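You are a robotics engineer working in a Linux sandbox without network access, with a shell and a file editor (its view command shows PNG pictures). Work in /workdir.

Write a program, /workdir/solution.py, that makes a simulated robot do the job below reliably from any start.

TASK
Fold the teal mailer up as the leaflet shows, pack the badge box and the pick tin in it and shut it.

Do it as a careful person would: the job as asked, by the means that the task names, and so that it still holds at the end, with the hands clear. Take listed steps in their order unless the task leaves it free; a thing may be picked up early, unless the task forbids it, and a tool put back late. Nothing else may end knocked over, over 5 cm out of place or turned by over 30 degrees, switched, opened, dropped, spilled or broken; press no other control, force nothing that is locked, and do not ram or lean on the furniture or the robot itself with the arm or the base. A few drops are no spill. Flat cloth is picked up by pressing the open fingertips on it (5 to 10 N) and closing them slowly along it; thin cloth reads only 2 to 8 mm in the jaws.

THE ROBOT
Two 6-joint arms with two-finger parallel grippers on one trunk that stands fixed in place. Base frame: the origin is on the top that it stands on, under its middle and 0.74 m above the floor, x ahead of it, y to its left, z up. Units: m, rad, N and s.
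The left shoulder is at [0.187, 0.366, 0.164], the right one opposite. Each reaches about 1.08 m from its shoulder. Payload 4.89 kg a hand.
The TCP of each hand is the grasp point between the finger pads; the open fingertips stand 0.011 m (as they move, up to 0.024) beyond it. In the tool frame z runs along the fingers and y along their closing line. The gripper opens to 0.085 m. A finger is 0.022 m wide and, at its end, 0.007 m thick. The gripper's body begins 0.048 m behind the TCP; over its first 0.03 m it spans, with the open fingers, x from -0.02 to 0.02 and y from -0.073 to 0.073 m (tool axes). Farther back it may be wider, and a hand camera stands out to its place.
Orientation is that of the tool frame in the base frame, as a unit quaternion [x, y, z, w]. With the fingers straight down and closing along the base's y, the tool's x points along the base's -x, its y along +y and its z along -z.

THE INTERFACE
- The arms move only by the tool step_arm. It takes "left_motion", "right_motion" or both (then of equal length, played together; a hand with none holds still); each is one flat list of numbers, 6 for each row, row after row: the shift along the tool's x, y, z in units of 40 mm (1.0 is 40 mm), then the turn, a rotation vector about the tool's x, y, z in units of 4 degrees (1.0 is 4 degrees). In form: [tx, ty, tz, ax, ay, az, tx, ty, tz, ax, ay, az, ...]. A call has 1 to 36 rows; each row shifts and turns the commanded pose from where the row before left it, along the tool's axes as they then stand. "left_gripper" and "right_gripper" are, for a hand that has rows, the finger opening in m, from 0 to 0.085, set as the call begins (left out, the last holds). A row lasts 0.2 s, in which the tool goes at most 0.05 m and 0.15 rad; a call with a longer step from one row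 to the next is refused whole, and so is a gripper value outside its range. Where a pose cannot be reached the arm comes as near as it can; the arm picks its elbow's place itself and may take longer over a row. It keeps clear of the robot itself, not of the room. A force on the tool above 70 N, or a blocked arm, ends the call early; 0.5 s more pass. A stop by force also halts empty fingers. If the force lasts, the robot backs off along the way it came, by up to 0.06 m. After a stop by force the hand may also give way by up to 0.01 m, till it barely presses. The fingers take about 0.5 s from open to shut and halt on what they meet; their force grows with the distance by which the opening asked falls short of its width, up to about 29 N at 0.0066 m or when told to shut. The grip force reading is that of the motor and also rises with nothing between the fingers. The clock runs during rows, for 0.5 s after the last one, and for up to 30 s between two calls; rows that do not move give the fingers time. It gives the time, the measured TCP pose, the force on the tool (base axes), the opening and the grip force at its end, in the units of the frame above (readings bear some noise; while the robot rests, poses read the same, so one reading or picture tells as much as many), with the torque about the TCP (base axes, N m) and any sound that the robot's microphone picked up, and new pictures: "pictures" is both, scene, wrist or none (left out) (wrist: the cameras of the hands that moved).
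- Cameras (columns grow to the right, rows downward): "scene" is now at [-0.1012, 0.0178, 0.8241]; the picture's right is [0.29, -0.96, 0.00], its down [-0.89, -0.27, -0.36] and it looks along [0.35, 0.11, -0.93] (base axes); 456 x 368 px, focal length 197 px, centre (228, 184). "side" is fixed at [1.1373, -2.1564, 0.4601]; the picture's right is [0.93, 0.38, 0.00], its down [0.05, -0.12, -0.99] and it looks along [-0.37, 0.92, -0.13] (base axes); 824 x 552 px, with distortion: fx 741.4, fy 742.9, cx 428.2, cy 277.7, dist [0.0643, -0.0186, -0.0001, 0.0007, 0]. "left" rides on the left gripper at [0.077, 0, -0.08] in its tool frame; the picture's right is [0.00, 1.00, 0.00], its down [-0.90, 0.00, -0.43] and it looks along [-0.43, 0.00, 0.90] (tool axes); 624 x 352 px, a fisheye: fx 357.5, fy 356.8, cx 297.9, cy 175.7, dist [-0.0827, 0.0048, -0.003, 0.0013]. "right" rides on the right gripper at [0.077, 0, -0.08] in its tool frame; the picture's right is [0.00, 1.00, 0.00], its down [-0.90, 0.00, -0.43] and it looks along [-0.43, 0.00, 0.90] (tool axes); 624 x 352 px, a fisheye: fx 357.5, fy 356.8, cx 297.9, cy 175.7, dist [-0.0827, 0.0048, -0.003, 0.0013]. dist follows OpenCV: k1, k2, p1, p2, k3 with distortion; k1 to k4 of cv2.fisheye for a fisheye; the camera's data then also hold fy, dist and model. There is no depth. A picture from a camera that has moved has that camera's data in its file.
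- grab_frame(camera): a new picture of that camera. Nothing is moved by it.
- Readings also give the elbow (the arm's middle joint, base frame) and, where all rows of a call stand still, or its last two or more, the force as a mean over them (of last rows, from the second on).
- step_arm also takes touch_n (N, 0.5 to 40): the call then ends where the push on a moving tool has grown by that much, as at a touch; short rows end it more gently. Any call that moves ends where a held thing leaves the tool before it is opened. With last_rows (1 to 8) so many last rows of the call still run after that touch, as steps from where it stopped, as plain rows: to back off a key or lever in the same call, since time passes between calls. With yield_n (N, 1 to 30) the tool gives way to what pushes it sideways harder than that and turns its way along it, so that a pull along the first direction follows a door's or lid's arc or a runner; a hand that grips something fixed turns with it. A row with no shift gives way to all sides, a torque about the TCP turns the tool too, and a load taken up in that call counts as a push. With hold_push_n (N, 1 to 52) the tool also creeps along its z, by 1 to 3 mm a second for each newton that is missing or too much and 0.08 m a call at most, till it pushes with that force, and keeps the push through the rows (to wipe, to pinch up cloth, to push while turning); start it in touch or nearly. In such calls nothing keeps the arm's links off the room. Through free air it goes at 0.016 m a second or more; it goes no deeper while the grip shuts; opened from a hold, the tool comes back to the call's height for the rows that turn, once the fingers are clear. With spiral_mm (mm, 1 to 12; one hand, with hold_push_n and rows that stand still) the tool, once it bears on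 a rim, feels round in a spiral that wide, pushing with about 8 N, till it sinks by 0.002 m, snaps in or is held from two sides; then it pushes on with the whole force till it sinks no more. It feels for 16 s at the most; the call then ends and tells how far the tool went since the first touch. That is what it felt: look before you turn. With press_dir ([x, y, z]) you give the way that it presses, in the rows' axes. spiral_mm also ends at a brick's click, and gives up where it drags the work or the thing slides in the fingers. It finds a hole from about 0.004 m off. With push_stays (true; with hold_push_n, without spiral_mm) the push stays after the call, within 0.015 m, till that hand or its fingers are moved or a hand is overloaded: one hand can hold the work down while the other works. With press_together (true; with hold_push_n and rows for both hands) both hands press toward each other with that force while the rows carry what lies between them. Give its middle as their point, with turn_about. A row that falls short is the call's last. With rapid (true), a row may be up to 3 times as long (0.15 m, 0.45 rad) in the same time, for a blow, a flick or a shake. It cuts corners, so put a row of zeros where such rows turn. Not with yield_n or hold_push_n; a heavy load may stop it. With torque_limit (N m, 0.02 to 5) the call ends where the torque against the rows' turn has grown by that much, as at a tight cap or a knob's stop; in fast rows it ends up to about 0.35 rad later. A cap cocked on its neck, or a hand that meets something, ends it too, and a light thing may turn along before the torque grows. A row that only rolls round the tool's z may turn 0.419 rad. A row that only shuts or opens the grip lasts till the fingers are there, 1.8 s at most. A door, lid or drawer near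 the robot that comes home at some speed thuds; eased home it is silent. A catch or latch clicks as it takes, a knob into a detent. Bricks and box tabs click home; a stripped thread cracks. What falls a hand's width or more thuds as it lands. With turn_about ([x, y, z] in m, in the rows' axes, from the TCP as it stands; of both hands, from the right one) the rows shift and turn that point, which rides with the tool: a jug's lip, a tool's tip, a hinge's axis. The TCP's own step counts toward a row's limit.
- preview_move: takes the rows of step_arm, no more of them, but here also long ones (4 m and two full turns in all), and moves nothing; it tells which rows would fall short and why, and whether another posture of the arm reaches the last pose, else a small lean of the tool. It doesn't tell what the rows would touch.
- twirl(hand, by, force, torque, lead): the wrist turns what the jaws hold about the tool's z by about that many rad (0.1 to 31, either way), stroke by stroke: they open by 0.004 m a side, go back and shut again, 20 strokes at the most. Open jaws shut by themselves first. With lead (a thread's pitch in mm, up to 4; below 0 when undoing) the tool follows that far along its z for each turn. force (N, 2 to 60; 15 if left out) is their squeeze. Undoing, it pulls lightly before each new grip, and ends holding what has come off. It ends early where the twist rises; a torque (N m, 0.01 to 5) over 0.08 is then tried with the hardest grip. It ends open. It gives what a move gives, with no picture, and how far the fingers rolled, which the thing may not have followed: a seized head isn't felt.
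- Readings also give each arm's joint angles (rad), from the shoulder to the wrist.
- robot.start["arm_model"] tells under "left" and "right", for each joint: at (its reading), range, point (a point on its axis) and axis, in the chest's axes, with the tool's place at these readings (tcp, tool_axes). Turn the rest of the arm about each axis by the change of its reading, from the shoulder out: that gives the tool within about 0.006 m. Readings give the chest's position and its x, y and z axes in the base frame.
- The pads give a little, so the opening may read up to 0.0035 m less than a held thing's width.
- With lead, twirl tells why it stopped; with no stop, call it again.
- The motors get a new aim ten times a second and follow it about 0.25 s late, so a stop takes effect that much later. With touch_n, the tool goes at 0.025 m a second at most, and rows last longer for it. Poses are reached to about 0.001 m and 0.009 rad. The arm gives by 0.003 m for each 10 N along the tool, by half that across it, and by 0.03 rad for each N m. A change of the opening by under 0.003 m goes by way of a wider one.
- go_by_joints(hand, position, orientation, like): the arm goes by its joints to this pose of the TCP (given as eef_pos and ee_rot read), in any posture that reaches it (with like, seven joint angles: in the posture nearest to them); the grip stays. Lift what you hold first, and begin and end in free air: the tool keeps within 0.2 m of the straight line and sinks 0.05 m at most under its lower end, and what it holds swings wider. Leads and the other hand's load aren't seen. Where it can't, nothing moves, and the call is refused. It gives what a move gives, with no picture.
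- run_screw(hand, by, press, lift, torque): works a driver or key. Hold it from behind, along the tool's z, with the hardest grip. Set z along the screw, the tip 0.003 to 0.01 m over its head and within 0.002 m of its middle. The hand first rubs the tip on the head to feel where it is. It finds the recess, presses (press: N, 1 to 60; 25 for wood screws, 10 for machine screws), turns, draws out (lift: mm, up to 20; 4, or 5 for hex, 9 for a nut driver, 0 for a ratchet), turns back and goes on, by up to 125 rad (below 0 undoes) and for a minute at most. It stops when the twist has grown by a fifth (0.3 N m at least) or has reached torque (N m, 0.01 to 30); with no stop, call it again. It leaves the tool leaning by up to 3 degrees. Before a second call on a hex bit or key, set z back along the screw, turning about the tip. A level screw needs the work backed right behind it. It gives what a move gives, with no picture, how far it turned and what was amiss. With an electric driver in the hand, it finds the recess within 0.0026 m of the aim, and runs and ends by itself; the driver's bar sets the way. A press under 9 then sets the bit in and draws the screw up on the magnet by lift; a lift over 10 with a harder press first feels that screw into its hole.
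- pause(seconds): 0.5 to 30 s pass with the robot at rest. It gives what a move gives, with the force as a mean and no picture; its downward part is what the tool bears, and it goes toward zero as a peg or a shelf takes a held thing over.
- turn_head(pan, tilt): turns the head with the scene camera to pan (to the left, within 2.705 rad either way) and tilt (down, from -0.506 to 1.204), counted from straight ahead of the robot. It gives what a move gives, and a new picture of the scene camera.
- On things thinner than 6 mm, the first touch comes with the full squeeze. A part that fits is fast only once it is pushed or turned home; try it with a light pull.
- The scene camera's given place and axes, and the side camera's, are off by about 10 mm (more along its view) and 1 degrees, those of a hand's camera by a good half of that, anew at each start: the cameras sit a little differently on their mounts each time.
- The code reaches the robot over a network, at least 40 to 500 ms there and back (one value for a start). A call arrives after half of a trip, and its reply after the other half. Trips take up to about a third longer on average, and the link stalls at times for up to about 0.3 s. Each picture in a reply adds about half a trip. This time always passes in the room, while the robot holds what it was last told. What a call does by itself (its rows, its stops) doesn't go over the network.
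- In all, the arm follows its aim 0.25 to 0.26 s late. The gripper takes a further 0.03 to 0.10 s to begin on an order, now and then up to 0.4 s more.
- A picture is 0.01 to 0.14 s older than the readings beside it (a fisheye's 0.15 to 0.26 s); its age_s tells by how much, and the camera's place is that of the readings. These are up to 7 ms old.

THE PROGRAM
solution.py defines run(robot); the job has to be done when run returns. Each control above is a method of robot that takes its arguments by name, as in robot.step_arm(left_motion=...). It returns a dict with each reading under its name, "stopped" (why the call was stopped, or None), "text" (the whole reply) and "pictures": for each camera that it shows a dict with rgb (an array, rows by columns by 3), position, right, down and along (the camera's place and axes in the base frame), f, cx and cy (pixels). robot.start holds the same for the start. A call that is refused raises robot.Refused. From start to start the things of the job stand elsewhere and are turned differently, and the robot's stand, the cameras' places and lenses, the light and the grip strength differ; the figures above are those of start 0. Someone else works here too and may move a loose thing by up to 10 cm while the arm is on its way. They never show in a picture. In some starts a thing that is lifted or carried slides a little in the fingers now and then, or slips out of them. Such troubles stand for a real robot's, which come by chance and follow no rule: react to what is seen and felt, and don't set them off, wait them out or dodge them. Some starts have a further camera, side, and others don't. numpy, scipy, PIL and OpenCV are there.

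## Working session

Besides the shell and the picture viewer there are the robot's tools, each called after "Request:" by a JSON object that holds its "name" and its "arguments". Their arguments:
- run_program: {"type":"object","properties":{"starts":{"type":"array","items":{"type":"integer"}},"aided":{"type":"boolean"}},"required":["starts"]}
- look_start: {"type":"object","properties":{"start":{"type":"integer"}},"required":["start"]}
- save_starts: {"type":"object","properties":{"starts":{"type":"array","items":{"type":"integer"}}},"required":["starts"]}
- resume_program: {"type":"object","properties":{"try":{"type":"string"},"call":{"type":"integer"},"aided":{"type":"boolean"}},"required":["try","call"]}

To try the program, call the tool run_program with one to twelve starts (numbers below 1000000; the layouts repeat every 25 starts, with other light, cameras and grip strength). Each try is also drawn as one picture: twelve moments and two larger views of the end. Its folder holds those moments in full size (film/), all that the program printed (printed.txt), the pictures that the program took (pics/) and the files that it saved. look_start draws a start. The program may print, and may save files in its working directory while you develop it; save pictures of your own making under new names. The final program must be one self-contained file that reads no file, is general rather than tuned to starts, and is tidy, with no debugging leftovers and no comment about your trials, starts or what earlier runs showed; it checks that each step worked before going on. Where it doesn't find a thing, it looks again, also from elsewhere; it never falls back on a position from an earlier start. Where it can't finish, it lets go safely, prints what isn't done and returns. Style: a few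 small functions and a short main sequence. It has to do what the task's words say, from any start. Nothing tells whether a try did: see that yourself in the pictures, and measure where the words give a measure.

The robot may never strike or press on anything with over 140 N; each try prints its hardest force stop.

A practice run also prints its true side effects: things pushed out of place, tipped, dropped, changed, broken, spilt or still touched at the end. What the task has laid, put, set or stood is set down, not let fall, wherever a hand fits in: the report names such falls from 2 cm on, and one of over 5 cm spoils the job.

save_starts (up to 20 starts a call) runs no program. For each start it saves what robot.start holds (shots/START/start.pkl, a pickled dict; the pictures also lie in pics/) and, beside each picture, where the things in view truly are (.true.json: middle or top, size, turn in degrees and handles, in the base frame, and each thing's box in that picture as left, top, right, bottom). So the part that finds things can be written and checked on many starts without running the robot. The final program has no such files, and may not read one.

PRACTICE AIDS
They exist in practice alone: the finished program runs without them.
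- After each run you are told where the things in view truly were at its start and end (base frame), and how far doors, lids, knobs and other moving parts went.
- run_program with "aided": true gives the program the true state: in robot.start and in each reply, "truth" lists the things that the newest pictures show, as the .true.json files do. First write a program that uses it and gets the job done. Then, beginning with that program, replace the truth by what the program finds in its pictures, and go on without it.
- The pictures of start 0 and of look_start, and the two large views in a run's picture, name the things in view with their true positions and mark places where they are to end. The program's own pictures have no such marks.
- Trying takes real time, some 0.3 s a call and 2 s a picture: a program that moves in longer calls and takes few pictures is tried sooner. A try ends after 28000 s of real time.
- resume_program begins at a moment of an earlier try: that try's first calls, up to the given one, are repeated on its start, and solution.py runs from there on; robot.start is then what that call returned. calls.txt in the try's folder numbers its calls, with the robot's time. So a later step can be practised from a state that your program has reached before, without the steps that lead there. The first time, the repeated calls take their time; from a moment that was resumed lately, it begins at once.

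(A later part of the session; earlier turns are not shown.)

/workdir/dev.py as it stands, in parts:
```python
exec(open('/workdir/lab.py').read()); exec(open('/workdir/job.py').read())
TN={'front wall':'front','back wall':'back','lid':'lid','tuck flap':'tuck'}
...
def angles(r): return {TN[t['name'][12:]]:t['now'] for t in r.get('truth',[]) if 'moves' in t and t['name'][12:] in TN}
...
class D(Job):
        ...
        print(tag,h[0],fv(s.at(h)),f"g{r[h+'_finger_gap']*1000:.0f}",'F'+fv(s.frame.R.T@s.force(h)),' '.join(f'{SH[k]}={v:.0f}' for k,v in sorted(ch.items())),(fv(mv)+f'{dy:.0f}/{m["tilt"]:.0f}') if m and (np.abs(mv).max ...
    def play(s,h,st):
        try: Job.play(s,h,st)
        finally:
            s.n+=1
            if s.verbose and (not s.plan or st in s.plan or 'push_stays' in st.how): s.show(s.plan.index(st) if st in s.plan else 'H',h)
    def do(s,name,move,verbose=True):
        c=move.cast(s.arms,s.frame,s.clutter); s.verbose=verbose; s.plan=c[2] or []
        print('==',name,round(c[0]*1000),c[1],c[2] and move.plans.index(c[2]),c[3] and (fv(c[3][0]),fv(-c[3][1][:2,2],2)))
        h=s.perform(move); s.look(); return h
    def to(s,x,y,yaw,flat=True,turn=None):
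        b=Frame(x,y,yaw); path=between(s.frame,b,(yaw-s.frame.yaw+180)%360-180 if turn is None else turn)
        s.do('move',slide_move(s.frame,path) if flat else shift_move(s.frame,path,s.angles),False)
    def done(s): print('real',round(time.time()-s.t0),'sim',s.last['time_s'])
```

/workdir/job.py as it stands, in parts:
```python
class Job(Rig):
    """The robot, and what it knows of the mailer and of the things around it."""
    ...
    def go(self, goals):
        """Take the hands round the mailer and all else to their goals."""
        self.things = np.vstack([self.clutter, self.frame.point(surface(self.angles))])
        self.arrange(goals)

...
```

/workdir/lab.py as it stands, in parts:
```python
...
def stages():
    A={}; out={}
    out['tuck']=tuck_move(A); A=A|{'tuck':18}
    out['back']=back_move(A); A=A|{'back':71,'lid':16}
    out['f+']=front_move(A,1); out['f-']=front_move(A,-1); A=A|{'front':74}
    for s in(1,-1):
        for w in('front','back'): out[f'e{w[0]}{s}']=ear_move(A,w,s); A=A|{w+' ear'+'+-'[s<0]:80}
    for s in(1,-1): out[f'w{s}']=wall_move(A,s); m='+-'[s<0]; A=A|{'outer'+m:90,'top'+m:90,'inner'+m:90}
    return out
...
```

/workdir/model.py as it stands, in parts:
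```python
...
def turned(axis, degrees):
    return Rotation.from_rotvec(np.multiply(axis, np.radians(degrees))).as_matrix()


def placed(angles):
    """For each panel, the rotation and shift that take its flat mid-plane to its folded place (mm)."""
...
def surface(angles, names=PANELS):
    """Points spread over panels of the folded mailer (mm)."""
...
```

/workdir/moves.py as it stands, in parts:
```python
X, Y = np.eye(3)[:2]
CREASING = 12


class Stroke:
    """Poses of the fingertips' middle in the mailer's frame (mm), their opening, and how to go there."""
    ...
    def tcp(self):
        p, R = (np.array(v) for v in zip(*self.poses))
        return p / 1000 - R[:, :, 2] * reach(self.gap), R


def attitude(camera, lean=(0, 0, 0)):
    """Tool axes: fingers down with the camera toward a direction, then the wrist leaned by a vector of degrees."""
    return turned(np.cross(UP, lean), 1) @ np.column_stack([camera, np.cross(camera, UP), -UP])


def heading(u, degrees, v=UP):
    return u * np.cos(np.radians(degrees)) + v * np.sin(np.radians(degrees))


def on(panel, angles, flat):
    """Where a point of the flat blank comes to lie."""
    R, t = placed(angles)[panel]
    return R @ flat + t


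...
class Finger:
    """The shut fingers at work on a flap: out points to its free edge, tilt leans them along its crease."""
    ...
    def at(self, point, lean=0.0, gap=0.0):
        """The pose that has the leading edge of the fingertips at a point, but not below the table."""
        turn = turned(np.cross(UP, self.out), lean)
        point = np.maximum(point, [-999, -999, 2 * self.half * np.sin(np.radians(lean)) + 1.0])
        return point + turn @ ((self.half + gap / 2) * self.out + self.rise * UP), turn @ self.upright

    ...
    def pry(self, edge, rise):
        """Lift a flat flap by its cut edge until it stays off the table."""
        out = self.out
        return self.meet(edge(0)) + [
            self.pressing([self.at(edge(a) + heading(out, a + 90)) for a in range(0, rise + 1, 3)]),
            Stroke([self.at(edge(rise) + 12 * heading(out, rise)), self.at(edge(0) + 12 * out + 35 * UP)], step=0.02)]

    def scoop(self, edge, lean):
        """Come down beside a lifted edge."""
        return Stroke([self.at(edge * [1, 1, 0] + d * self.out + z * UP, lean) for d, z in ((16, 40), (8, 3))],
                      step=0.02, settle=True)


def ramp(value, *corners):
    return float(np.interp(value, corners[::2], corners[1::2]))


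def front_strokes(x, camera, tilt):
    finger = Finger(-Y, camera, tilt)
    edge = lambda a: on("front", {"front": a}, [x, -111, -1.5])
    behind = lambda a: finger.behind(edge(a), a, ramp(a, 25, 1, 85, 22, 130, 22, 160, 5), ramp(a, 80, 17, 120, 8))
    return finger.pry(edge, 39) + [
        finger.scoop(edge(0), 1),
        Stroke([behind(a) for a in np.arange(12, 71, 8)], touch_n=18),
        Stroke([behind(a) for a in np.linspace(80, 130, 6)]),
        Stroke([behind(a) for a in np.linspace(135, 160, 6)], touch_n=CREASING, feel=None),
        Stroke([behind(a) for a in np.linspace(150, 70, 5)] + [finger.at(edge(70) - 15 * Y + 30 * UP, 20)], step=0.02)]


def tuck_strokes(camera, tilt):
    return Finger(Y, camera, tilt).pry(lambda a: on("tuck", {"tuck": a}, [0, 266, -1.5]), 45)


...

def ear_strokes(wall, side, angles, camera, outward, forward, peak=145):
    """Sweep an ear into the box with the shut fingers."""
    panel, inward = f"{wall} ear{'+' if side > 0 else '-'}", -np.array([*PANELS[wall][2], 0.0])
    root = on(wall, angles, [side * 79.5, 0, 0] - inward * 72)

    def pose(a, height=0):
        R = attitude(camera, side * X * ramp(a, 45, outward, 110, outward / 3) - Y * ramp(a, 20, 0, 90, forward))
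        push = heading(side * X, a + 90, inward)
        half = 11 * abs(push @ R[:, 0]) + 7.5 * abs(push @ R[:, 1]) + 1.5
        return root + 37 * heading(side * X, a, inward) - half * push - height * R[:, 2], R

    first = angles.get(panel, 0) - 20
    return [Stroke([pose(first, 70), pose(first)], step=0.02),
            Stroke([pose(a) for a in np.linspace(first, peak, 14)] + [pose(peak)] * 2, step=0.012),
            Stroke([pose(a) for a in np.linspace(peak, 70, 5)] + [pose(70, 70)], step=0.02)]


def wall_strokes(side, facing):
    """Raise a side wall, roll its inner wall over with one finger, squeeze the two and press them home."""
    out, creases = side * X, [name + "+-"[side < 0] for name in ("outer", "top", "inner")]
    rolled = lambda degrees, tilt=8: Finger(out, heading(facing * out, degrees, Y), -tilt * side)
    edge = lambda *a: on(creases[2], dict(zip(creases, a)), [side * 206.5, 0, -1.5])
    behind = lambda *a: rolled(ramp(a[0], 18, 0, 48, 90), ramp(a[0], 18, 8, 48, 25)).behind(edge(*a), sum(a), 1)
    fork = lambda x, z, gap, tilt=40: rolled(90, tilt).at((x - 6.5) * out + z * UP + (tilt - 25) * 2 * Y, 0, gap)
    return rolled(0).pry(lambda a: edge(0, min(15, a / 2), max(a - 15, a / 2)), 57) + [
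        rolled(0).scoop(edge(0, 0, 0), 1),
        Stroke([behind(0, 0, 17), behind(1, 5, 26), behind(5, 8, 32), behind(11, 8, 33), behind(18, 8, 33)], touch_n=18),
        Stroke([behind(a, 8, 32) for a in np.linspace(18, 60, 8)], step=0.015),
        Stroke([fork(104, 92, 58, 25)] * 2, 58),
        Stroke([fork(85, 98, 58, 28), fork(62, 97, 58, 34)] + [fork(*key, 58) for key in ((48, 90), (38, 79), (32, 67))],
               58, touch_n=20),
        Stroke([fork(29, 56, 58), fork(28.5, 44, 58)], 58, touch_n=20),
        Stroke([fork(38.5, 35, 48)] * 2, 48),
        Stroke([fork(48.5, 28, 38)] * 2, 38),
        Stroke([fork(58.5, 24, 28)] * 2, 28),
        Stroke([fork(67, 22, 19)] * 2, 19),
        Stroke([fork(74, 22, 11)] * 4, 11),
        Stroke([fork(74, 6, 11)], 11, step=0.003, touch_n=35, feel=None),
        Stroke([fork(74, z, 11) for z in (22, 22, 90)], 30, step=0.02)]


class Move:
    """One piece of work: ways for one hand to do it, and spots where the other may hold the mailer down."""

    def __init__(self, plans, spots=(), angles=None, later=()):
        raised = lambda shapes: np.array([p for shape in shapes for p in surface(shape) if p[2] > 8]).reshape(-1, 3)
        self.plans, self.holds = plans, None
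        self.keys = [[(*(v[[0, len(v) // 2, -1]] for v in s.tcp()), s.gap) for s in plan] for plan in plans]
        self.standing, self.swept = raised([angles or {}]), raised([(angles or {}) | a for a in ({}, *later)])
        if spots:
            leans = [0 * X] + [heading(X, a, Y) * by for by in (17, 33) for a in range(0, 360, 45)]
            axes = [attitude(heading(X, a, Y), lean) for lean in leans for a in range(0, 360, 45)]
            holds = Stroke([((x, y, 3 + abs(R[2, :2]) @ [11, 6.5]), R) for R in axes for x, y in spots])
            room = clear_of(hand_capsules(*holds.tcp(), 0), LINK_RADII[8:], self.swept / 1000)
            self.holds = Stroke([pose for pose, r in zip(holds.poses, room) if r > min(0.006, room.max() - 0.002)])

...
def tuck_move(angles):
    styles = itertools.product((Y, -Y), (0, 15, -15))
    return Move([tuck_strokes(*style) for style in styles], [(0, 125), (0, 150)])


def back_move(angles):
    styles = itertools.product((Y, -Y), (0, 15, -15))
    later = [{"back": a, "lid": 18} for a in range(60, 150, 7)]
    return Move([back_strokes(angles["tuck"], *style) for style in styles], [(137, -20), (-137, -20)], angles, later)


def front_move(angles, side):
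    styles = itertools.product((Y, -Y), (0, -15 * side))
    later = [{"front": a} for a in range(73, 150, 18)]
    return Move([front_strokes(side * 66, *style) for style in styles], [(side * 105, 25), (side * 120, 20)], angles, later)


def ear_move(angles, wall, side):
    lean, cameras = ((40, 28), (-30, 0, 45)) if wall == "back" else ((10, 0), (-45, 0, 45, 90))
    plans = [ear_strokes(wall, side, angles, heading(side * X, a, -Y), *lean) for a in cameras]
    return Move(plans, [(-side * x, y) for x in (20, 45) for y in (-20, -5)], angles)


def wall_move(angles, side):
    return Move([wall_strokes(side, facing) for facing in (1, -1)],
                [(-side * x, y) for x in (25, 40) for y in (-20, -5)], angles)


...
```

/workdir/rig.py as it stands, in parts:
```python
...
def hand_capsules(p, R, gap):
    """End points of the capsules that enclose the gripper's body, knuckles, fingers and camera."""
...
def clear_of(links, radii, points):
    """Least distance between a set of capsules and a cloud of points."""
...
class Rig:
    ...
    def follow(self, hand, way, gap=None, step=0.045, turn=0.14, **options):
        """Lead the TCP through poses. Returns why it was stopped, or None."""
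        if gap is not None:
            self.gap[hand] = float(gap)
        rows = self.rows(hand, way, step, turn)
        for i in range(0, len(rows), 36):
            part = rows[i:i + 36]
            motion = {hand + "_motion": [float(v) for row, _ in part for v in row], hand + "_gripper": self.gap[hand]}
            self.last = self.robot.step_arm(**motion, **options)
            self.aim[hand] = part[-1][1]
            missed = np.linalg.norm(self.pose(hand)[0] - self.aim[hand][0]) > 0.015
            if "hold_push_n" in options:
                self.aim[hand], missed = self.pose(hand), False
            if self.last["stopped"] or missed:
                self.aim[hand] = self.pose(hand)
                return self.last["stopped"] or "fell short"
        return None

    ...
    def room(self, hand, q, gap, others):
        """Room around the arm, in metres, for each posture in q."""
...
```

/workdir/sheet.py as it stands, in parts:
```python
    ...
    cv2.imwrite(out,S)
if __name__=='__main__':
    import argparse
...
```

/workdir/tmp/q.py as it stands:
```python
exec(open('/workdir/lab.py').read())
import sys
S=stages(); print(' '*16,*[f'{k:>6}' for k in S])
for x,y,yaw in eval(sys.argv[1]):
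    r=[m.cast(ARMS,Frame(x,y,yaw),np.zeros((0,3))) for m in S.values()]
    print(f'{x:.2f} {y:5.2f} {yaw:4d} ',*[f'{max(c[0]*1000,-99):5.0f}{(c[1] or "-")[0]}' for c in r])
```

Request:
{"name": "run_program", "arguments": {"starts": [4], "aided": true}}

```text
start 4: the program ran to its end; ended at 254 s after 139 calls; force stops 0; side effects: mailer is still touched; mailer right inner is still touched; picture: runs/036_start4/film.png
truly, at the start (base frame, m): teal mailer middle [0.301, 0.001, 0.002], turned 112.0 degrees; badge box middle [0.221, -0.269, 0.009], turned -117.0 degrees; teal mailer inside top [0.297, 0.0, 0.003], turned 112.0 degrees; pick tin middle [0.378, 0.355, 0.008], turned -39.0 degrees; teal mailer left inner wall middle [0.369, -0.163, 0.002], turned to 0.0 degrees (shut 90.0, open 0.0); teal mailer left front ear middle [0.415, -0.063, 0.002], turned to -0.0 degrees (shut 90.0, open 0.0); teal mailer left wall top middle [0.357, -0.133, 0.002], turned to 0.0 degrees (shut 90.0, open 0.0); teal mailer left outer wall middle [0.344, -0.103, 0.002], turned to -0.0 degrees (shut 90.0, open 0.0); teal mailer left back ear middle [0.266, -0.124, 0.002], turned to 0.0 degrees (shut 90.0, open 0.0); teal mailer front wall middle [0.377, 0.033, 0.002], turned to 0.0 degrees (shut 90.0, open 0.0)
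truly, at the end (base frame, m): teal mailer middle [0.304, 0.004, 0.002], turned 113.0 degrees; badge box middle [0.221, -0.269, 0.009], turned -117.0 degrees; teal mailer inside top [0.3, 0.002, 0.003], turned 113.0 degrees; pick tin middle [0.378, 0.355, 0.008], turned -39.0 degrees; teal mailer left front ear middle [0.376, -0.062, 0.035], turned to 66.4 degrees (shut 90.0, open 0.0); teal mailer right inner wall middle [0.263, 0.101, 0.055], turned to 108.6 degrees (shut 90.0, open 0.0); teal mailer left outer wall middle [0.348, -0.1, 0.002], turned to 0.2 degrees (shut 90.0, open 0.0); teal mailer front wall middle [0.36, 0.028, 0.029], turned to 72.3 degrees (shut 90.0, open 0.0); teal mailer right front ear middle [0.307, 0.099, 0.035], turned to 74.9 degrees (shut 90.0, open 0.0); teal mailer right outer wall middle [0.262, 0.102, 0.021], turned to 40.1 degrees (shut 90.0, open 0.0); teal mailer right wall top middle [0.253, 0.124, 0.042], turned to 10.0 degrees (shut 90.0, open 0.0); teal mailer left wall top middle [0.361, -0.13, 0.002], turned to -0.1 degrees (shut 90.0, open 0.0); teal mailer right lid wing middle [0.165, 0.046, 0.066], turned to -10.8 degrees (shut 90.0, open 0.0); teal mailer right back ear middle [0.19, 0.068, 0.008], turned to 0.0 degrees (shut 90.0, open 0.0); teal mailer lid middle [0.205, -0.038, 0.065], turned to 80.9 degrees (shut 90.0, open 0.0); teal mailer left back ear middle [0.27, -0.122, 0.007], turned to -1.0 degrees (shut 90.0, open 0.0)
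truly, parts that move: teal mailer left inner wall turns from 90 (shut) to 0 (open) degrees: 0 at the start, 0 to 0.9 on the way, 0.7 at the end; teal mailer left front ear turns from 90 (shut) to 0 (open) degrees: -0 at the start, -5.2 to 141.1 on the way, 66.4 at the end; teal mailer left wall top turns from 90 (shut) to 0 (open) degrees: 0 at the start, -0.4 to 0 on the way, -0.1 at the end; teal mailer left outer wall turns from 90 (shut) to 0 (open) degrees: -0 at the start, -0.2 to 0.2 on the way, 0.2 at the end; teal mailer left back ear turns from 90 (shut) to 0 (open) degrees: 0 at the start, -1.1 to 0.3 on the way, -1 at the end; teal mailer front wall turns from 90 (shut) to 0 (open) degrees: 0 at the start, -0.1 to 138.6 on the way, 72.3 at the end; teal mailer right outer wall turns from 90 (shut) to 0 (open) degrees: -0 at the start, -0.2 to 46.9 on the way, 40.1 at the end; teal mailer right wall top turns from 90 (shut) to 0 (open) degrees: 0 at the start, -0.9 to 13.1 on the way, 10 at the end
=141 tuck=19 w+=-3 w-=-4 
3 l (1 10 28) g0 F(3 -12 24) B=63 lid=143 tuck=-22 w+=-12 w-=-17 
4 l (1 13 26) g0 F(3 -6 20) B=61 lid=146 tuck=-26 w+=-25 w-=-29 
5 l (2 185 66) g0 F(-1 1 -0) B=28 lid=90 tuck=-4 w+=-11 w-=-13 
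M (0.303 0.049) 71.8 B=29 lid=90 tuck=-4 w+=-11 w-=-13 t=82
== front 30 right 0 ('(120 20 10)', '(0.54 -0.00)')
H l (121 19 7) g0 F(-4 8 39)  
0 r (66 -128 3) g0 F(-0 0 -1)  
1 r (66 -124 1) g0 F(0 -0 1)  
2 r (67 -123 1) g0 F(0 -1 -0)  
3 r (66 -122 2) g0 F(-3 -16 0)  
4 r (66 -107 40) g0 F(-2 -10 4) F=41 
5 r (67 -130 32) g0 F(0 -0 -1) F=15 
6 r (66 -129 3) g0 F(-0 -1 -1)  
7 r (66 -82 36) g0 F(-0 -3 -0) F=68 
8 r (66 -31 39) g0 F(-1 -2 1) F=128 
9 r (66 -24 35) g0 F(1 -2 3) F=138 eF+=-6 eF-=-5 lid=84 
10 r (67 -71 37) g0 F(-0 -1 -0) F=79 eF+=-1 eF-=-1 
11 r (66 -32 37) g0 F(0 -2 1) F=129 
12 r (67 -27 32) g0 F(-0 -3 3) F=138 eF+=-6 eF-=-5 
10 r (66 -71 37) g0 F(1 -1 0) F=80 eF+=-1 eF-=-1 
11 r (66 -31 36) g0 F(1 -1 1) F=130 
12 r (66 -27 32) g0 F(1 -3 2) F=139 eF+=-6 eF-=-5 t+=2 
16 r (65 -98 81) g0 F(1 1 -0) F=79 eF+=-1 eF-=-1 (-0 2)-1/0
M (0.302 0.050) 70.7 B=28 F=79 lid=84 tuck=-4 w+=-11 w-=-13 t=129
== ear front 1 30 left 0 ('(-45 -20 7)', '(-0.29 0.00)')
M (0.301 0.049) 70.7 B=29 F=74 eF+=76 lid=84 tuck=-4 w+=-11 w-=-13 t=146
== ear back 1 21 left 0 ('(-45 -20 3)', '(-0.00 -0.00)')
M (0.302 0.050) 70.7 B=14 F=73 eF+=76 lid=84 tuck=-4 w+=-11 w-=-13 t=164
== move 30 left 0 None
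M (0.301 0.004) 112.3 B=18 F=79 eF+=76 lid=82 tuck=-4 w+=-11 w-=-13 t=179
== ear front -1 30 right 0 ('(45 -5 6)', '(0.29 -0.00)')
M (0.301 0.005) 112.3 B=18 F=76 eF+=73 eF-=74 lid=82 tuck=-4 w+=-11 w-=-13 t=196
== ear back -1 30 right 0 ('(45 -20 3)', '(-0.00 -0.00)')
M (0.302 0.004) 112.4 B=12 F=73 eF+=73 eF-=74 lid=82 tuck=-4 w+=-11 w-=-13 t=214
== w+ 28 left 0 ('(-40 -20 10)', '(-0.54 0.00)')
H r (-40 -20 7) g0 F(-1 11 41) eF-=66 
0 l (223 -0 3) g0 F(1 -0 -1)  
1 l (220 0 2) g0 F(0 -1 0)  
2 l (217 0 2) g0 F(0 -1 2)  
3 l (216 1 2) g0 F(15 1 -0)  
4 l (185 0 53) g0 F(4 2 4) i+=50 t+=13 
5 l (230 1 34) g0 F(1 -0 -1) i+=20 t+=-1 
6 l (226 -0 3) g0 F(-1 1 0)  
7 l (186 -0 54) g0 F(0 1 -1) i+=40 o+=12 t+=9 (-1 -2)1/0
8 l (115 -0 103) g0 F(1 -1 0) i+=53 o+=45 t+=13 (-1 -2)1/0
9 l (132 -2 96) g59 F(1 1 0) i+=66 (-1 -2)1/0
10 l (61 29 74) g59 F(1 -1 0) eF+=76 i+=101 o+=40 (-1 -2)1/0
11 l (59 29 68) g59 F(2 0 6) i+=109 t+=10 (-1 -2)1/0
STUCK the left hand stopped in row 2 (left hand): the force on the tool changed by as much as was asked; the c
real 488 sim 254.2
```

```bash
cd /workdir; head -14 runs/036_start4/printed.txt; head -8 runs/035_start4/printed.txt; grep -n "" runs/036_start4/calls.txt | sed -n 22,42p | tr '\n' ' '
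```

```text
M (0.301 0.001) 112.3  t=0
== move 30 left 2 None
M (0.301 0.049) 72.0  t=15
== tuck 30 left 0 ('(0 125 3)', '(-0.00 -0.00)')
M (0.303 0.049) 72.0 tuck=17 t=40
== back 30 left 0 ('(-137 -20 6)', '(-0.29 0.00)')
H r (-136 -21 5) g0 F(-5 5 41)  
0 l (0 286 3) g0 F(-0 -1 0)  
1 l (-0 238 88) g0 F(1 2 0) B=11 lid=13 tuck=37 
2 l (2 27 45) g0 F(2 -8 25) B=33 lid=141 tuck=19 w+=-3 w-=-4 
3 l (1 10 28) g0 F(3 -12 24) B=63 lid=143 tuck=-22 w+=-12 w-=-17 
4 l (1 13 26) g0 F(3 -6 20) B=61 lid=146 tuck=-26 w+=-25 w-=-29 
5 l (2 185 66) g0 F(-1 1 -0) B=28 lid=90 tuck=-4 w+=-11 w-=-13 
M (0.303 0.049) 71.8 B=29 lid=90 tuck=-4 w+=-11 w-=-13 t=82
M (0.301 0.001) 112.3  t=0
== move 30 left 2 None
M (0.301 0.049) 71.9  t=15
== tuck 30 left 0 ('(0 125 3)', '(-0.00 -0.00)')
M (0.303 0.049) 72.0 tuck=18 t=43
== back 30 left 0 ('(-137 -20 6)', '(-0.29 0.00)')
H r (-136 -21 5) g0 F(-5 6 42)  
0 l (0 285 3) g0 F(1 0 -0)  
22:22 39.7 s grab_frame 23:23 40.8 s step_arm 24:24 45.2 s step_arm 25:25 46.3 s step_arm 26:26 47.1 s step_arm 27:27 47.9 s step_arm 28:28 49.5 s step_arm 29:29 50.8 s step_arm 30:30 51.6 s step_arm 31:31 52.5 s step_arm 32:32 57.3 s step_arm 33:33 63.3 s step_arm 34:34 65.1 s step_arm 35:35 73.0 s step_arm 36:36 78.4 s step_arm 37:37 81.2 s step_arm 38:38 82.2 s step_arm 39:39 82.3 s grab_frame 40:40 86.1 s step_arm 41:41 89.3 s step_arm 42:42 90.3 s step_arm 
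```

```bash
cd /workdir; python3 - <<'E'
s=open('moves.py').read()
old=s[s.index('def front_strokes'):s.index('def ear_strokes')]
new='''def flap_strokes(panel, x, camera, tilt, peak):
    """Pry up the front wall or the tuck, get behind it and fold it over."""
    out, tip = (-Y, -111) if panel == "front" else (Y, 266)
    finger = Finger(out, camera, tilt)
    edge = lambda a: on(panel, {panel: a}, [x, tip, -1.5])
    lean = lambda a: ramp(a, 25, 1, 85, 22, 130, 22, 160, 5) if panel == "front" else 1
    behind = lambda a: finger.behind(edge(a), a, lean(a), ramp(a, 80, 17, 120, 8))
    return finger.pry(edge, 45) + [
        finger.scoop(edge(0), 1),
        Stroke([behind(a) for a in np.arange(12, 71, 8)], touch_n=18),
        Stroke([behind(a) for a in np.linspace(80, peak - 20, 6)]),
        Stroke([behind(a) for a in np.linspace(peak - 15, peak, 4)], touch_n=12, feel=None),
        Stroke([behind(a) for a in np.linspace(peak - 15, peak / 2, 5)]
               + [finger.at(edge(peak / 2) + 15 * out + 30 * UP, lean(peak / 2))], step=0.02)]


def back_strokes(facing, tilt):
    """Pinch the raised tuck, and by it turn the lid and the back wall over like a page."""
    upright = attitude(facing * X, tilt * X)
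    rise = abs(upright[2, 0]) * 11
    beside = lambda y, z: ((0, y, z + rise), upright)

    def grip(back, along=0):
        turn = turned(X, ramp(back, 50, 0, 142, 42))
        root = on("lid", {"back": back, "lid": ramp(back, 0, 0, 8, 10)}, [0, 213.5, 0])
        return root + turn @ UP * (3 + rise + along), turn @ upright

    return [Stroke([beside(232, z) for z in (85, 20, 8)], 56, step=0.03, settle=True),
            Stroke([beside(232, 8), beside(221, 4.5)], 38, touch_n=20),
            Stroke([beside(221, 4.5), beside(213.5, 4.5)], 20, touch_n=20),
            Stroke([grip(0)] * 3, 0),
            Stroke([grip(a) for a in np.linspace(0, 142, 30)] + [grip(142)] * 5, 0),
            Stroke([grip(a) for a in np.linspace(142, 78, 8)], 0),
            Stroke([grip(78), grip(78), grip(78, 75)], 40, step=0.03)]


'''
s=s.replace(old,new)
s=s.replace('CREASING = 12\n','')
s=s.replace("[tuck_strokes(*style) for style in styles], [(0, 125), (0, 150)])",'[flap_strokes("tuck", 0, *style, 100) for style in styles], [(0, 125), (0, 150)], angles, [{"tuck": 100}])')
s=s.replace("[front_strokes(side * 66, *style) for",'[flap_strokes("front", side * 66, *style, 155) for')
s=s.replace('''    styles = itertools.product((Y, -Y), (0, 15, -15))
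    later = [{"back": a, "lid": 18}''','''    styles = itertools.product((1, -1), (0, 15, -15))
    later = [{"back": a, "lid": 10, "tuck": 0}''').replace('back_strokes(angles["tuck"], *style)','back_strokes(*style)')
open('moves.py','w').write(s)
s=open('lab.py').read()
s=s.replace("A|{'tuck':18}","A|{'tuck':47}").replace("'lid':16","'lid':4,'tuck':40")
open('lab.py','w').write(s)
E
python3 tmp/q.py '[(0.30,0.05,71)]+[(0.30,0.0,y) for y in (0,30,60,80,90,100,110,120,130,150,180,240,270,300)]'
cat > solution.py <<'E'
exec(open('/workdir/dev.py').read())
def run(robot):
  x=D(robot)
  try:
    x.to(0.30,0.05,71)
    x.do('tuck',tuck_move(x.angles),False)
    m=back_move(x.angles)
    for p in m.plans: p.insert(5,Stroke(p[4].poses[-1:]*60))
    x.do('back',m)
    assert x.angles['back']>65
    x.do('front',front_move(x.angles,1),False)
    for s in(1,-1):
        if s<0: x.to(0.29,0,112,False)
        for w in('front','back'): x.do(f'ear {w} {s}',ear_move(x.angles,w,s),False)
    x.do('w+',wall_move(x.angles,1))
  except Stuck as e: print('STUCK',e)
  x.done()
E
```

```text
                   tuck   back     f+     f-    ef1    eb1   ef-1   eb-1     w1    w-1
0.30  0.05   71     30l    30l    30r    30l    30l    27l    30r   -99-    30l    23r
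0.30  0.00    0     30l    26l    30r    25r    30l    30l    30r   -99-    23r   -99-
0.30  0.00   30      0l    28l    30r    30l    30l    30l    30r   -99-    30l    23r
0.30  0.00   60     29l    21l    30r    27l    30l    30l    30r   -99-    30l    22r
0.30  0.00   80    -99-     8l    30r    30l    30l     6l    30r   -99-    30l    23r
0.30  0.00   90    -99-   -99-    30r    30l    30l   -99-    30r   -99-    30l    23r
0.30  0.00  100    -99-     8r    30r    30l    30l   -99-    30r     6r    30l    23r
0.30  0.00  110     13r    27r    28r    30l    30l   -99-    30r    30r    30l    23r
0.30  0.00  120     29r    21r    28r    30l    30l   -99-    30r    30r    23l    23r
0.30  0.00  130     30r    25r    30r    30l    30l   -99-    30r    30r    19l    23r
0.30  0.00  150     -6l    28r    30r    30l    30l   -99-    30r    30r    29l    23r
0.30  0.00  180     30r    26r    25l    30l    30l   -99-    30r    30r   -99-    23l
0.30  0.00  240     30l    19l    27l    30l    30r   -99-    30l    30l    18r   -99-
0.30  0.00  270     30l     2r    30l    30l    30r     1r    30l     1l    26r    23l
0.30  0.00  300     30l    19r    30l    28r    30r    30r    30l   -99-   -99-    18l
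```

Request:
{"name": "run_program", "arguments": {"starts": [4], "aided": true}}

```text
start 4: the program ran to its end; ended at 258 s after 134 calls; force stops 0; side effects: mailer is still touched; mailer right back ear is still touched; mailer left back ear is still touched; picture: runs/037_start4/film.png
truly, at the start (base frame, m): teal mailer middle [0.301, 0.001, 0.002], turned 112.0 degrees; badge box middle [0.221, -0.269, 0.009], turned -117.0 degrees; teal mailer inside top [0.297, 0.0, 0.003], turned 112.0 degrees; pick tin middle [0.378, 0.355, 0.008], turned -39.0 degrees; teal mailer left inner wall middle [0.369, -0.163, 0.002], turned to 0.0 degrees (shut 90.0, open 0.0); teal mailer left front ear middle [0.415, -0.063, 0.002], turned to -0.0 degrees (shut 90.0, open 0.0); teal mailer left wall top middle [0.357, -0.133, 0.002], turned to 0.0 degrees (shut 90.0, open 0.0); teal mailer left outer wall middle [0.344, -0.103, 0.002], turned to -0.0 degrees (shut 90.0, open 0.0); teal mailer left back ear middle [0.266, -0.124, 0.002], turned to 0.0 degrees (shut 90.0, open 0.0); teal mailer front wall middle [0.377, 0.033, 0.002], turned to 0.0 degrees (shut 90.0, open 0.0)
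truly, at the end (base frame, m): teal mailer middle [0.306, 0.007, 0.002], turned 113.0 degrees; badge box middle [0.221, -0.269, 0.009], turned -117.0 degrees; teal mailer inside top [0.302, 0.005, 0.003], turned 113.0 degrees; pick tin middle [0.378, 0.355, 0.008], turned -39.0 degrees; teal mailer left front ear middle [0.381, -0.057, 0.036], turned to 68.0 degrees (shut 90.0, open 0.0); teal mailer right back ear middle [0.234, 0.07, 0.035], turned to 74.5 degrees (shut 90.0, open 0.0); teal mailer left outer wall middle [0.351, -0.097, 0.002], turned to 0.2 degrees (shut 90.0, open 0.0); teal mailer front wall middle [0.364, 0.032, 0.028], turned to 67.7 degrees (shut 90.0, open 0.0); teal mailer left back ear middle [0.303, -0.088, 0.035], turned to 74.4 degrees (shut 90.0, open 0.0); teal mailer right front ear middle [0.311, 0.103, 0.036], turned to 74.4 degrees (shut 90.0, open 0.0); teal mailer right lid wing middle [0.19, 0.059, 0.107], turned to 0.3 degrees (shut 90.0, open 0.0); teal mailer back wall middle [0.249, -0.018, 0.03], turned to 71.3 degrees (shut 90.0, open 0.0); teal mailer right outer wall middle [0.261, 0.109, 0.011], turned to 18.1 degrees (shut 90.0, open 0.0); teal mailer lid middle [0.228, -0.027, 0.106], turned to 2.9 degrees (shut 90.0, open 0.0); teal mailer left wall top middle [0.364, -0.127, 0.002], turned to -0.8 degrees (shut 90.0, open 0.0); teal mailer right wall top middle [0.249, 0.138, 0.021], turned to -0.9 degrees (shut 90.0, open 0.0)
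truly, parts that move: teal mailer left inner wall turns from 90 (shut) to 0 (open) degrees: 0 at the start, 0 to 1.8 on the way, 0.9 at the end; teal mailer left front ear turns from 90 (shut) to 0 (open) degrees: -0 at the start, -4.3 to 143.3 on the way, 68 at the end; teal mailer left wall top turns from 90 (shut) to 0 (open) degrees: 0 at the start, -1 to 0 on the way, -0.8 at the end; teal mailer left outer wall turns from 90 (shut) to 0 (open) degrees: -0 at the start, -0.5 to 0.6 on the way, 0.2 at the end; teal mailer left back ear turns from 90 (shut) to 0 (open) degrees: 0 at the start, -6.1 to 143.6 on the way, 74.4 at the end; teal mailer front wall turns from 90 (shut) to 0 (open) degrees: 0 at the start, 0 to 137.8 on the way, 67.7 at the end; teal mailer right outer wall turns from 90 (shut) to 0 (open) degrees: -0 at the start, -0.2 to 43.7 on the way, 18.1 at the end; teal mailer right wall top turns from 90 (shut) to 0 (open) degrees: 0 at the start, -1 to 13.1 on the way, -0.9 at the end
M (0.301 0.001) 112.3  t=0
== move 30 left 2 None
M (0.301 0.049) 72.0  t=15
== tuck 30 left 0 ('(0 125 7)', '(-0.21 -0.21)')
M (0.303 0.048) 71.9 tuck=46 t=54
== back 30 left 0 ('(-137 -20 6)', '(-0.29 0.00)')
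H r (-137 -21 5) g0 F(-6 7 41)  
0 l (-0 232 8) g56 F(1 1 -2)  
1 l (-0 223 5) g38 F(-0 1 2) tuck=57 
2 l (0 214 4) g20 F(-0 3 1) tuck=77 
3 l (-0 213 4) g3 F(-2 -3 0) tuck=89 
4 l (0 -86 88) g3 F(-1 1 0) B=138 eB-=-4 lid=15 tuck=-21 w-=-4 (1 -2)-1/0
5 l (0 -86 88) g3 F(-2 1 1)  (1 -2)-1/0
6 l (-0 68 164) g3 F(0 -0 0) B=80 eB-=-1 lid=5 tuck=17 w-=5 (1 -2)-1/1
7 l (-1 53 236) g40 F(-0 -1 -1) tuck=6 (1 -2)-1/0
M (0.305 0.048) 71.3 B=80 lid=4 tuck=6 w-=5 t=100
== front 30 right 0 ('(120 20 10)', '(0.54 -0.00)')
M (0.304 0.050) 70.8 B=80 F=73 lid=4 tuck=6 w-=5 t=134
== ear front 1 30 left 0 ('(-45 -20 6)', '(-0.29 0.00)')
M (0.304 0.050) 70.8 B=80 F=70 eF+=75 lid=4 tuck=6 w-=5 t=154
== ear back 1 30 left 0 ('(-45 -20 3)', '(-0.00 -0.00)')
M (0.304 0.050) 70.8 B=77 eB+=75 F=67 eF+=75 lid=4 tuck=6 w-=5 t=171
== move 30 left 0 None
M (0.303 0.007) 113.0 B=74 eB+=75 F=73 eF+=74 lid=3 tuck=5 w-=5 t=186
== ear front -1 30 right 0 ('(45 -20 6)', '(0.29 -0.00)')
M (0.303 0.008) 112.9 B=74 eB+=75 F=70 eF+=74 eF-=74 lid=3 tuck=5 w-=5 t=204
== ear back -1 30 right 0 ('(45 -20 3)', '(-0.00 -0.00)')
M (0.303 0.008) 113.0 B=70 eB+=75 eB-=75 F=68 eF+=74 eF-=74 lid=3 tuck=5 w-=61 t=220
== w+ 27 left 0 ('(-40 -20 10)', '(-0.54 0.00)')
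H r (-40 -20 7) g0 F(1 12 39) eF-=69 
0 l (223 0 4) g0 F(1 -0 0)  
1 l (221 0 1) g0 F(-1 -0 -0)  
2 l (217 -1 1) g0 F(1 -0 -0)  
3 l (216 1 1) g0 F(16 -0 -1)  
4 l (185 -1 53) g0 F(4 -0 4) i+=50 t+=13 
5 l (229 1 36) g0 F(-0 -0 0) i+=20 t+=-1 
6 l (225 1 3) g0 F(0 1 0)  
7 l (186 -1 55) g0 F(3 -1 0) i+=38 o+=13 t+=8 
8 l (115 -0 102) g0 F(1 -1 0) i+=55 o+=44 t+=13 (-2 -2)0/0
9 l (133 -1 95) g58 F(1 1 1) i+=71 (-2 -2)0/0
10 l (60 31 71) g58 F(-0 0 1) o+=18 t+=-1 (-2 -2)0/0
11 l (57 31 62) g59 F(1 -1 3)  (-2 -2)0/0
STUCK the left hand stopped in row 2 (left hand): the force on the tool changed by as much as was asked; the c
real 407 sim 258.4
```

```bash
cd /workdir; python3 - <<'E'
s=open('moves.py').read()
old=s[s.index('def wall_strokes'):s.index('class Move:')]
new='''def wall_strokes(side, facing):
    """Raise a side wall, roll its inner wall over between the fingertips, squeeze the two and press them home."""
    out, creases = side * X, [name + "+-"[side < 0] for name in ("outer", "top", "inner")]
    finger = lambda roll=0, tilt=8: Finger(out, heading(facing * out, roll, Y), -tilt * side)
    edge = lambda *a: on(creases[2], dict(zip(creases, a)), [side * 206.5, 0, -1.5])
    behind = lambda lean, *a: finger().behind(edge(*a), sum(a), lean)
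    corner = lambda a: on(creases[0], {creases[0]: a}, [side * 147, 0, -1.5])
    raising = lambda a, gap=0: finger(ramp(a, 25, 0, 60, 90), ramp(a, 40, 8, 90, 18)).at(corner(a), 36, gap)

    def cradle(x, z, gap, lean=0):
        """The pose that has the outer fingertip at x, z."""
        tip = x * out + z * UP - (gap + 6.5) * heading(out, -lean) + ramp(lean, 0, 30, 36, 0) * Y
        return finger(90, ramp(lean, 0, 40, 36, 18)).at(tip, lean, gap)

    return finger().pry(lambda a: edge(0, min(15, a / 2), max(a - 15, a / 2)), 57) + [
        finger().scoop(edge(0, 0, 0), 1),
        Stroke([behind(1, 0, 0, 17), behind(1, 1, 5, 26), behind(10, 5, 8, 32), behind(25, 10, 8, 32)], touch_n=18),
        Stroke([raising(a) for a in np.linspace(20, 65, 10)], step=0.015),
        Stroke([raising(65, 45)] * 2, 45),
        Stroke([raising(77, 45), raising(88, 45), cradle(112, 43, 45, 36), cradle(87, 45, 45, 36)], 45, touch_n=20),
        Stroke([cradle(86, 44, 45, lean) for lean in range(36, -1, -6)] + [cradle(86, 36, 45)], 45, touch_n=20),
        Stroke([cradle(85, 29, 36)] * 2, 36),
        Stroke([cradle(85, 25, 27)] * 2, 27),
        Stroke([cradle(85, 22, 19)] * 2, 19),
        Stroke([cradle(85, 22, 11)] * 4, 11),
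        Stroke([cradle(85, 6, 11)], 11, step=0.003, touch_n=35, feel=None),
        Stroke([cradle(85, z, 11) for z in (22, 22, 90)], 30, step=0.02)]


'''
s=s.replace(old,new)
s=s.replace("min(0.006, room.max()","min(0.013, room.max()")
s=s.replace("peak=145","peak=178").replace("np.linspace(first, peak, 14)","np.linspace(first, peak, 17)").replace("np.linspace(peak, 70, 5)] + [pose(70, 70)]","np.linspace(peak, 75, 5)] + [pose(75, 70)]")
open('moves.py','w').write(s)
s=open('dev.py').read()
s=s.replace("    def play(s,h,st):","""    def go(s,goals):
        Job.go(s,goals); A=angles(s.last); ch={k:v for k,v in A.items() if abs(v-s.prev.get(k,0))>3}
        if ch: print('  TRAVEL CHANGED',ch)
    def play(s,h,st):""")
open('dev.py','w').write(s)
E
cat > tmp/e.py <<'E'
exec(open('/workdir/lab.py').read())
def dense(angles,names):
    pts=[];pl=placed(angles)
    for n in names:
        o=np.array(PANELS[n][3],float); R,t=pl[n]
        for a,b in zip(o,np.roll(o,1,0)): pts+=list(np.linspace(a,b,12)@R[:,:2].T+t)
    return np.vstack([pts,surface(angles,names)])/1000
def rep(tag,P,A,names):
    cl=dense(A,names); print(tag,[[round(1000*clear_of(hand_capsules(*s.tcp(),s.gap)[:,i:i+1],LINK_RADII[8+i:9+i],cl).min()) for i in range(5)] for s in P])
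if __name__=='__main__':
  for B,l,t in((74,3,5),(88,3,5),(85,3,40)):
    A={'back':B,'lid':l,'tuck':t,'front':80}
    for cam in(-30,0,45): rep((B,cam),ear_strokes('back',1,A,heading(X,cam,-Y),40,28),A,['lid','tuck','wing+','back'])
    for f in(1,-1): rep((B,'wall',f),wall_strokes(1,f)[8:14],A,['lid','tuck','wing+','back','front'])
  for cam in(-45,0,45,90): rep(('front',cam),ear_strokes('front',1,A,heading(X,cam,-Y),10,0),A,['lid','tuck','wing+','back','front'])
E
python3 tmp/e.py; grep == runs/037_start4/printed.txt | tail -3
```

```text
(74, -30) [[22, 25, 26, 34, 77], [22, 21, 15, 17, 32], [49, 30, 15, 17, 32]]
(74, 0) [[22, 28, 33, 30, 79], [22, 19, 11, 14, 60], [45, 19, 11, 14, 60]]
(74, 45) [[21, 14, 35, 11, 73], [21, 14, 17, 11, 73], [50, 30, 17, 18, 98]]
(74, 'wall', 1) [[88, 65, 64, 66, 64], [94, 89, 64, 90, 75], [66, 68, 52, 48, 41], [33, 43, 35, 36, 40], [27, 38, 35, 35, 53], [23, 35, 34, 34, 54]]
(74, 'wall', -1) [[88, 79, 64, 66, 53], [94, 89, 64, 90, 75], [66, 68, 52, 48, 41], [33, 43, 35, 36, 40], [27, 38, 35, 35, 53], [23, 35, 34, 34, 54]]
(88, -30) [[26, 33, 36, 36, 83], [26, 6, 10, 14, 9], [27, 6, 10, 14, 9]]
(88, 0) [[26, 28, 37, 30, 82], [23, -4, 2, 10, 41], [23, -4, 2, 10, 41]]
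(88, 45) [[26, 4, 38, 4, 71], [26, 4, 12, 4, 71], [28, 11, 12, 14, 74]]
(88, 'wall', 1) [[60, 42, 46, 52, 55], [71, 58, 50, 80, 68], [49, 59, 47, 48, 20], [33, 43, 24, 23, 6], [27, 38, 25, 24, 11], [23, 35, 25, 25, 12]]
(88, 'wall', -1) [[60, 56, 50, 52, 36], [71, 58, 50, 80, 68], [49, 59, 47, 48, 20], [33, 43, 24, 23, 6], [27, 38, 25, 24, 11], [23, 35, 25, 25, 12]]
(85, -30) [[24, 32, 35, 36, 81], [24, 11, 11, 15, 14], [32, 11, 11, 15, 14]]
(85, 0) [[24, 28, 37, 30, 81], [24, 1, 6, 11, 45], [28, 1, 6, 11, 45]]
(85, 45) [[24, 5, 38, 5, 71], [24, 5, 13, 5, 71], [33, 15, 13, 15, 80]]
(85, 'wall', 1) [[66, 47, 51, 56, 55], [76, 65, 54, 83, 68], [56, 55, 51, 48, 23], [33, 43, 27, 27, -7], [27, 38, 27, 27, 1], [23, 35, 27, 27, 4]]
(85, 'wall', -1) [[66, 63, 55, 56, 38], [76, 65, 54, 83, 68], [56, 55, 51, 48, 23], [33, 43, 27, 27, -7], [27, 38, 27, 27, 1], [23, 35, 27, 27, 4]]
('front', -45) [[51, 40, 14, 29, 82], [13, 26, 9, 0, -1], [13, 20, 9, 0, -1]]
('front', 0) [[51, 49, 24, 28, 106], [13, 14, 4, -8, 48], [13, 14, 4, -8, 50]]
('front', 45) [[51, 51, 27, 26, 106], [14, 26, 9, 0, 62], [14, 26, 9, 0, 63]]
('front', 90) [[51, 43, 29, 16, 102], [13, 36, 6, 6, 63], [13, 36, 6, 6, 63]]
== ear front -1 30 right 0 ('(45 -20 6)', '(0.29 -0.00)')
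== ear back -1 30 right 0 ('(45 -20 3)', '(-0.00 -0.00)')
== w+ 27 left 0 ('(-40 -20 10)', '(-0.54 0.00)')
```

```bash
cd /workdir; python3 - <<'E'
s=open('moves.py').read()
s=s.replace("- Y * ramp(a, 20, 0, 90, forward))","+ inward * ramp(a, 20, 0, 90, forward * 0.8, 170, forward))")
s=s.replace('((40, 28), (-30, 0, 45)) if wall == "back" else ((10, 0),','((42, 36), (-30, 0, 45)) if wall == "back" else ((10, 15),')
open('moves.py','w').write(s)
s=open('lab.py').read()
s=s.replace("'back':71","'back':82").replace("'tuck':40","'tuck':8").replace("'front':74","'front':82")
open('lab.py','w').write(s)
E
python3 tmp/q.py '[(0.30,0.05,71),(0.30,0.005,113)]'
cat > solution.py <<'E'
exec(open('/workdir/dev.py').read())
def run(robot):
  x=D(robot)
  try:
    x.to(0.30,0.05,71)
    x.do('tuck',tuck_move(x.angles),False)
    m=back_move(x.angles)
    for p in m.plans: p.insert(5,Stroke(p[4].poses[-1:]*140)); p[6:]=[Stroke(p[6].poses[:-1]),Stroke(p[6].poses[-2:-1]*2,40),Stroke(p[7].poses[-1:],40)]
    x.do('back',m)
    assert x.angles['back']>65
    m=front_move(x.angles,1)
    for p in m.plans: p.insert(10,Stroke(p[9].poses[-1:]*280,relative=True))
    x.do('front',m)
    for s in(1,-1):
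        if s<0: x.to(0.29,0,112,False)
        for w in('front','back'): x.do(f'ear {w} {s}',ear_move(x.angles,w,s),s<0)
    x.do('w+',wall_move(x.angles,1))
  except Stuck as e: print('STUCK',e)
  x.done()
E
sed -i 's/missed = np.linalg.norm(self.pose(hand)\[0\] - self.aim\[hand\]\[0\]) > 0.015/missed = np.linalg.norm(self.pose(hand)[0] - self.aim[hand][0]) > 0.02/' rig.py
```

```text
                   tuck   back     f+     f-    ef1    eb1   ef-1   eb-1     w1    w-1
0.30  0.05   71     30l    30l    30r    23l     5l    29l     8r   -99-   -10l   -99-
0.30  0.01  113     10r    29r    22r    30l     8l   -99-     5r    26r   -99-   -99-
```

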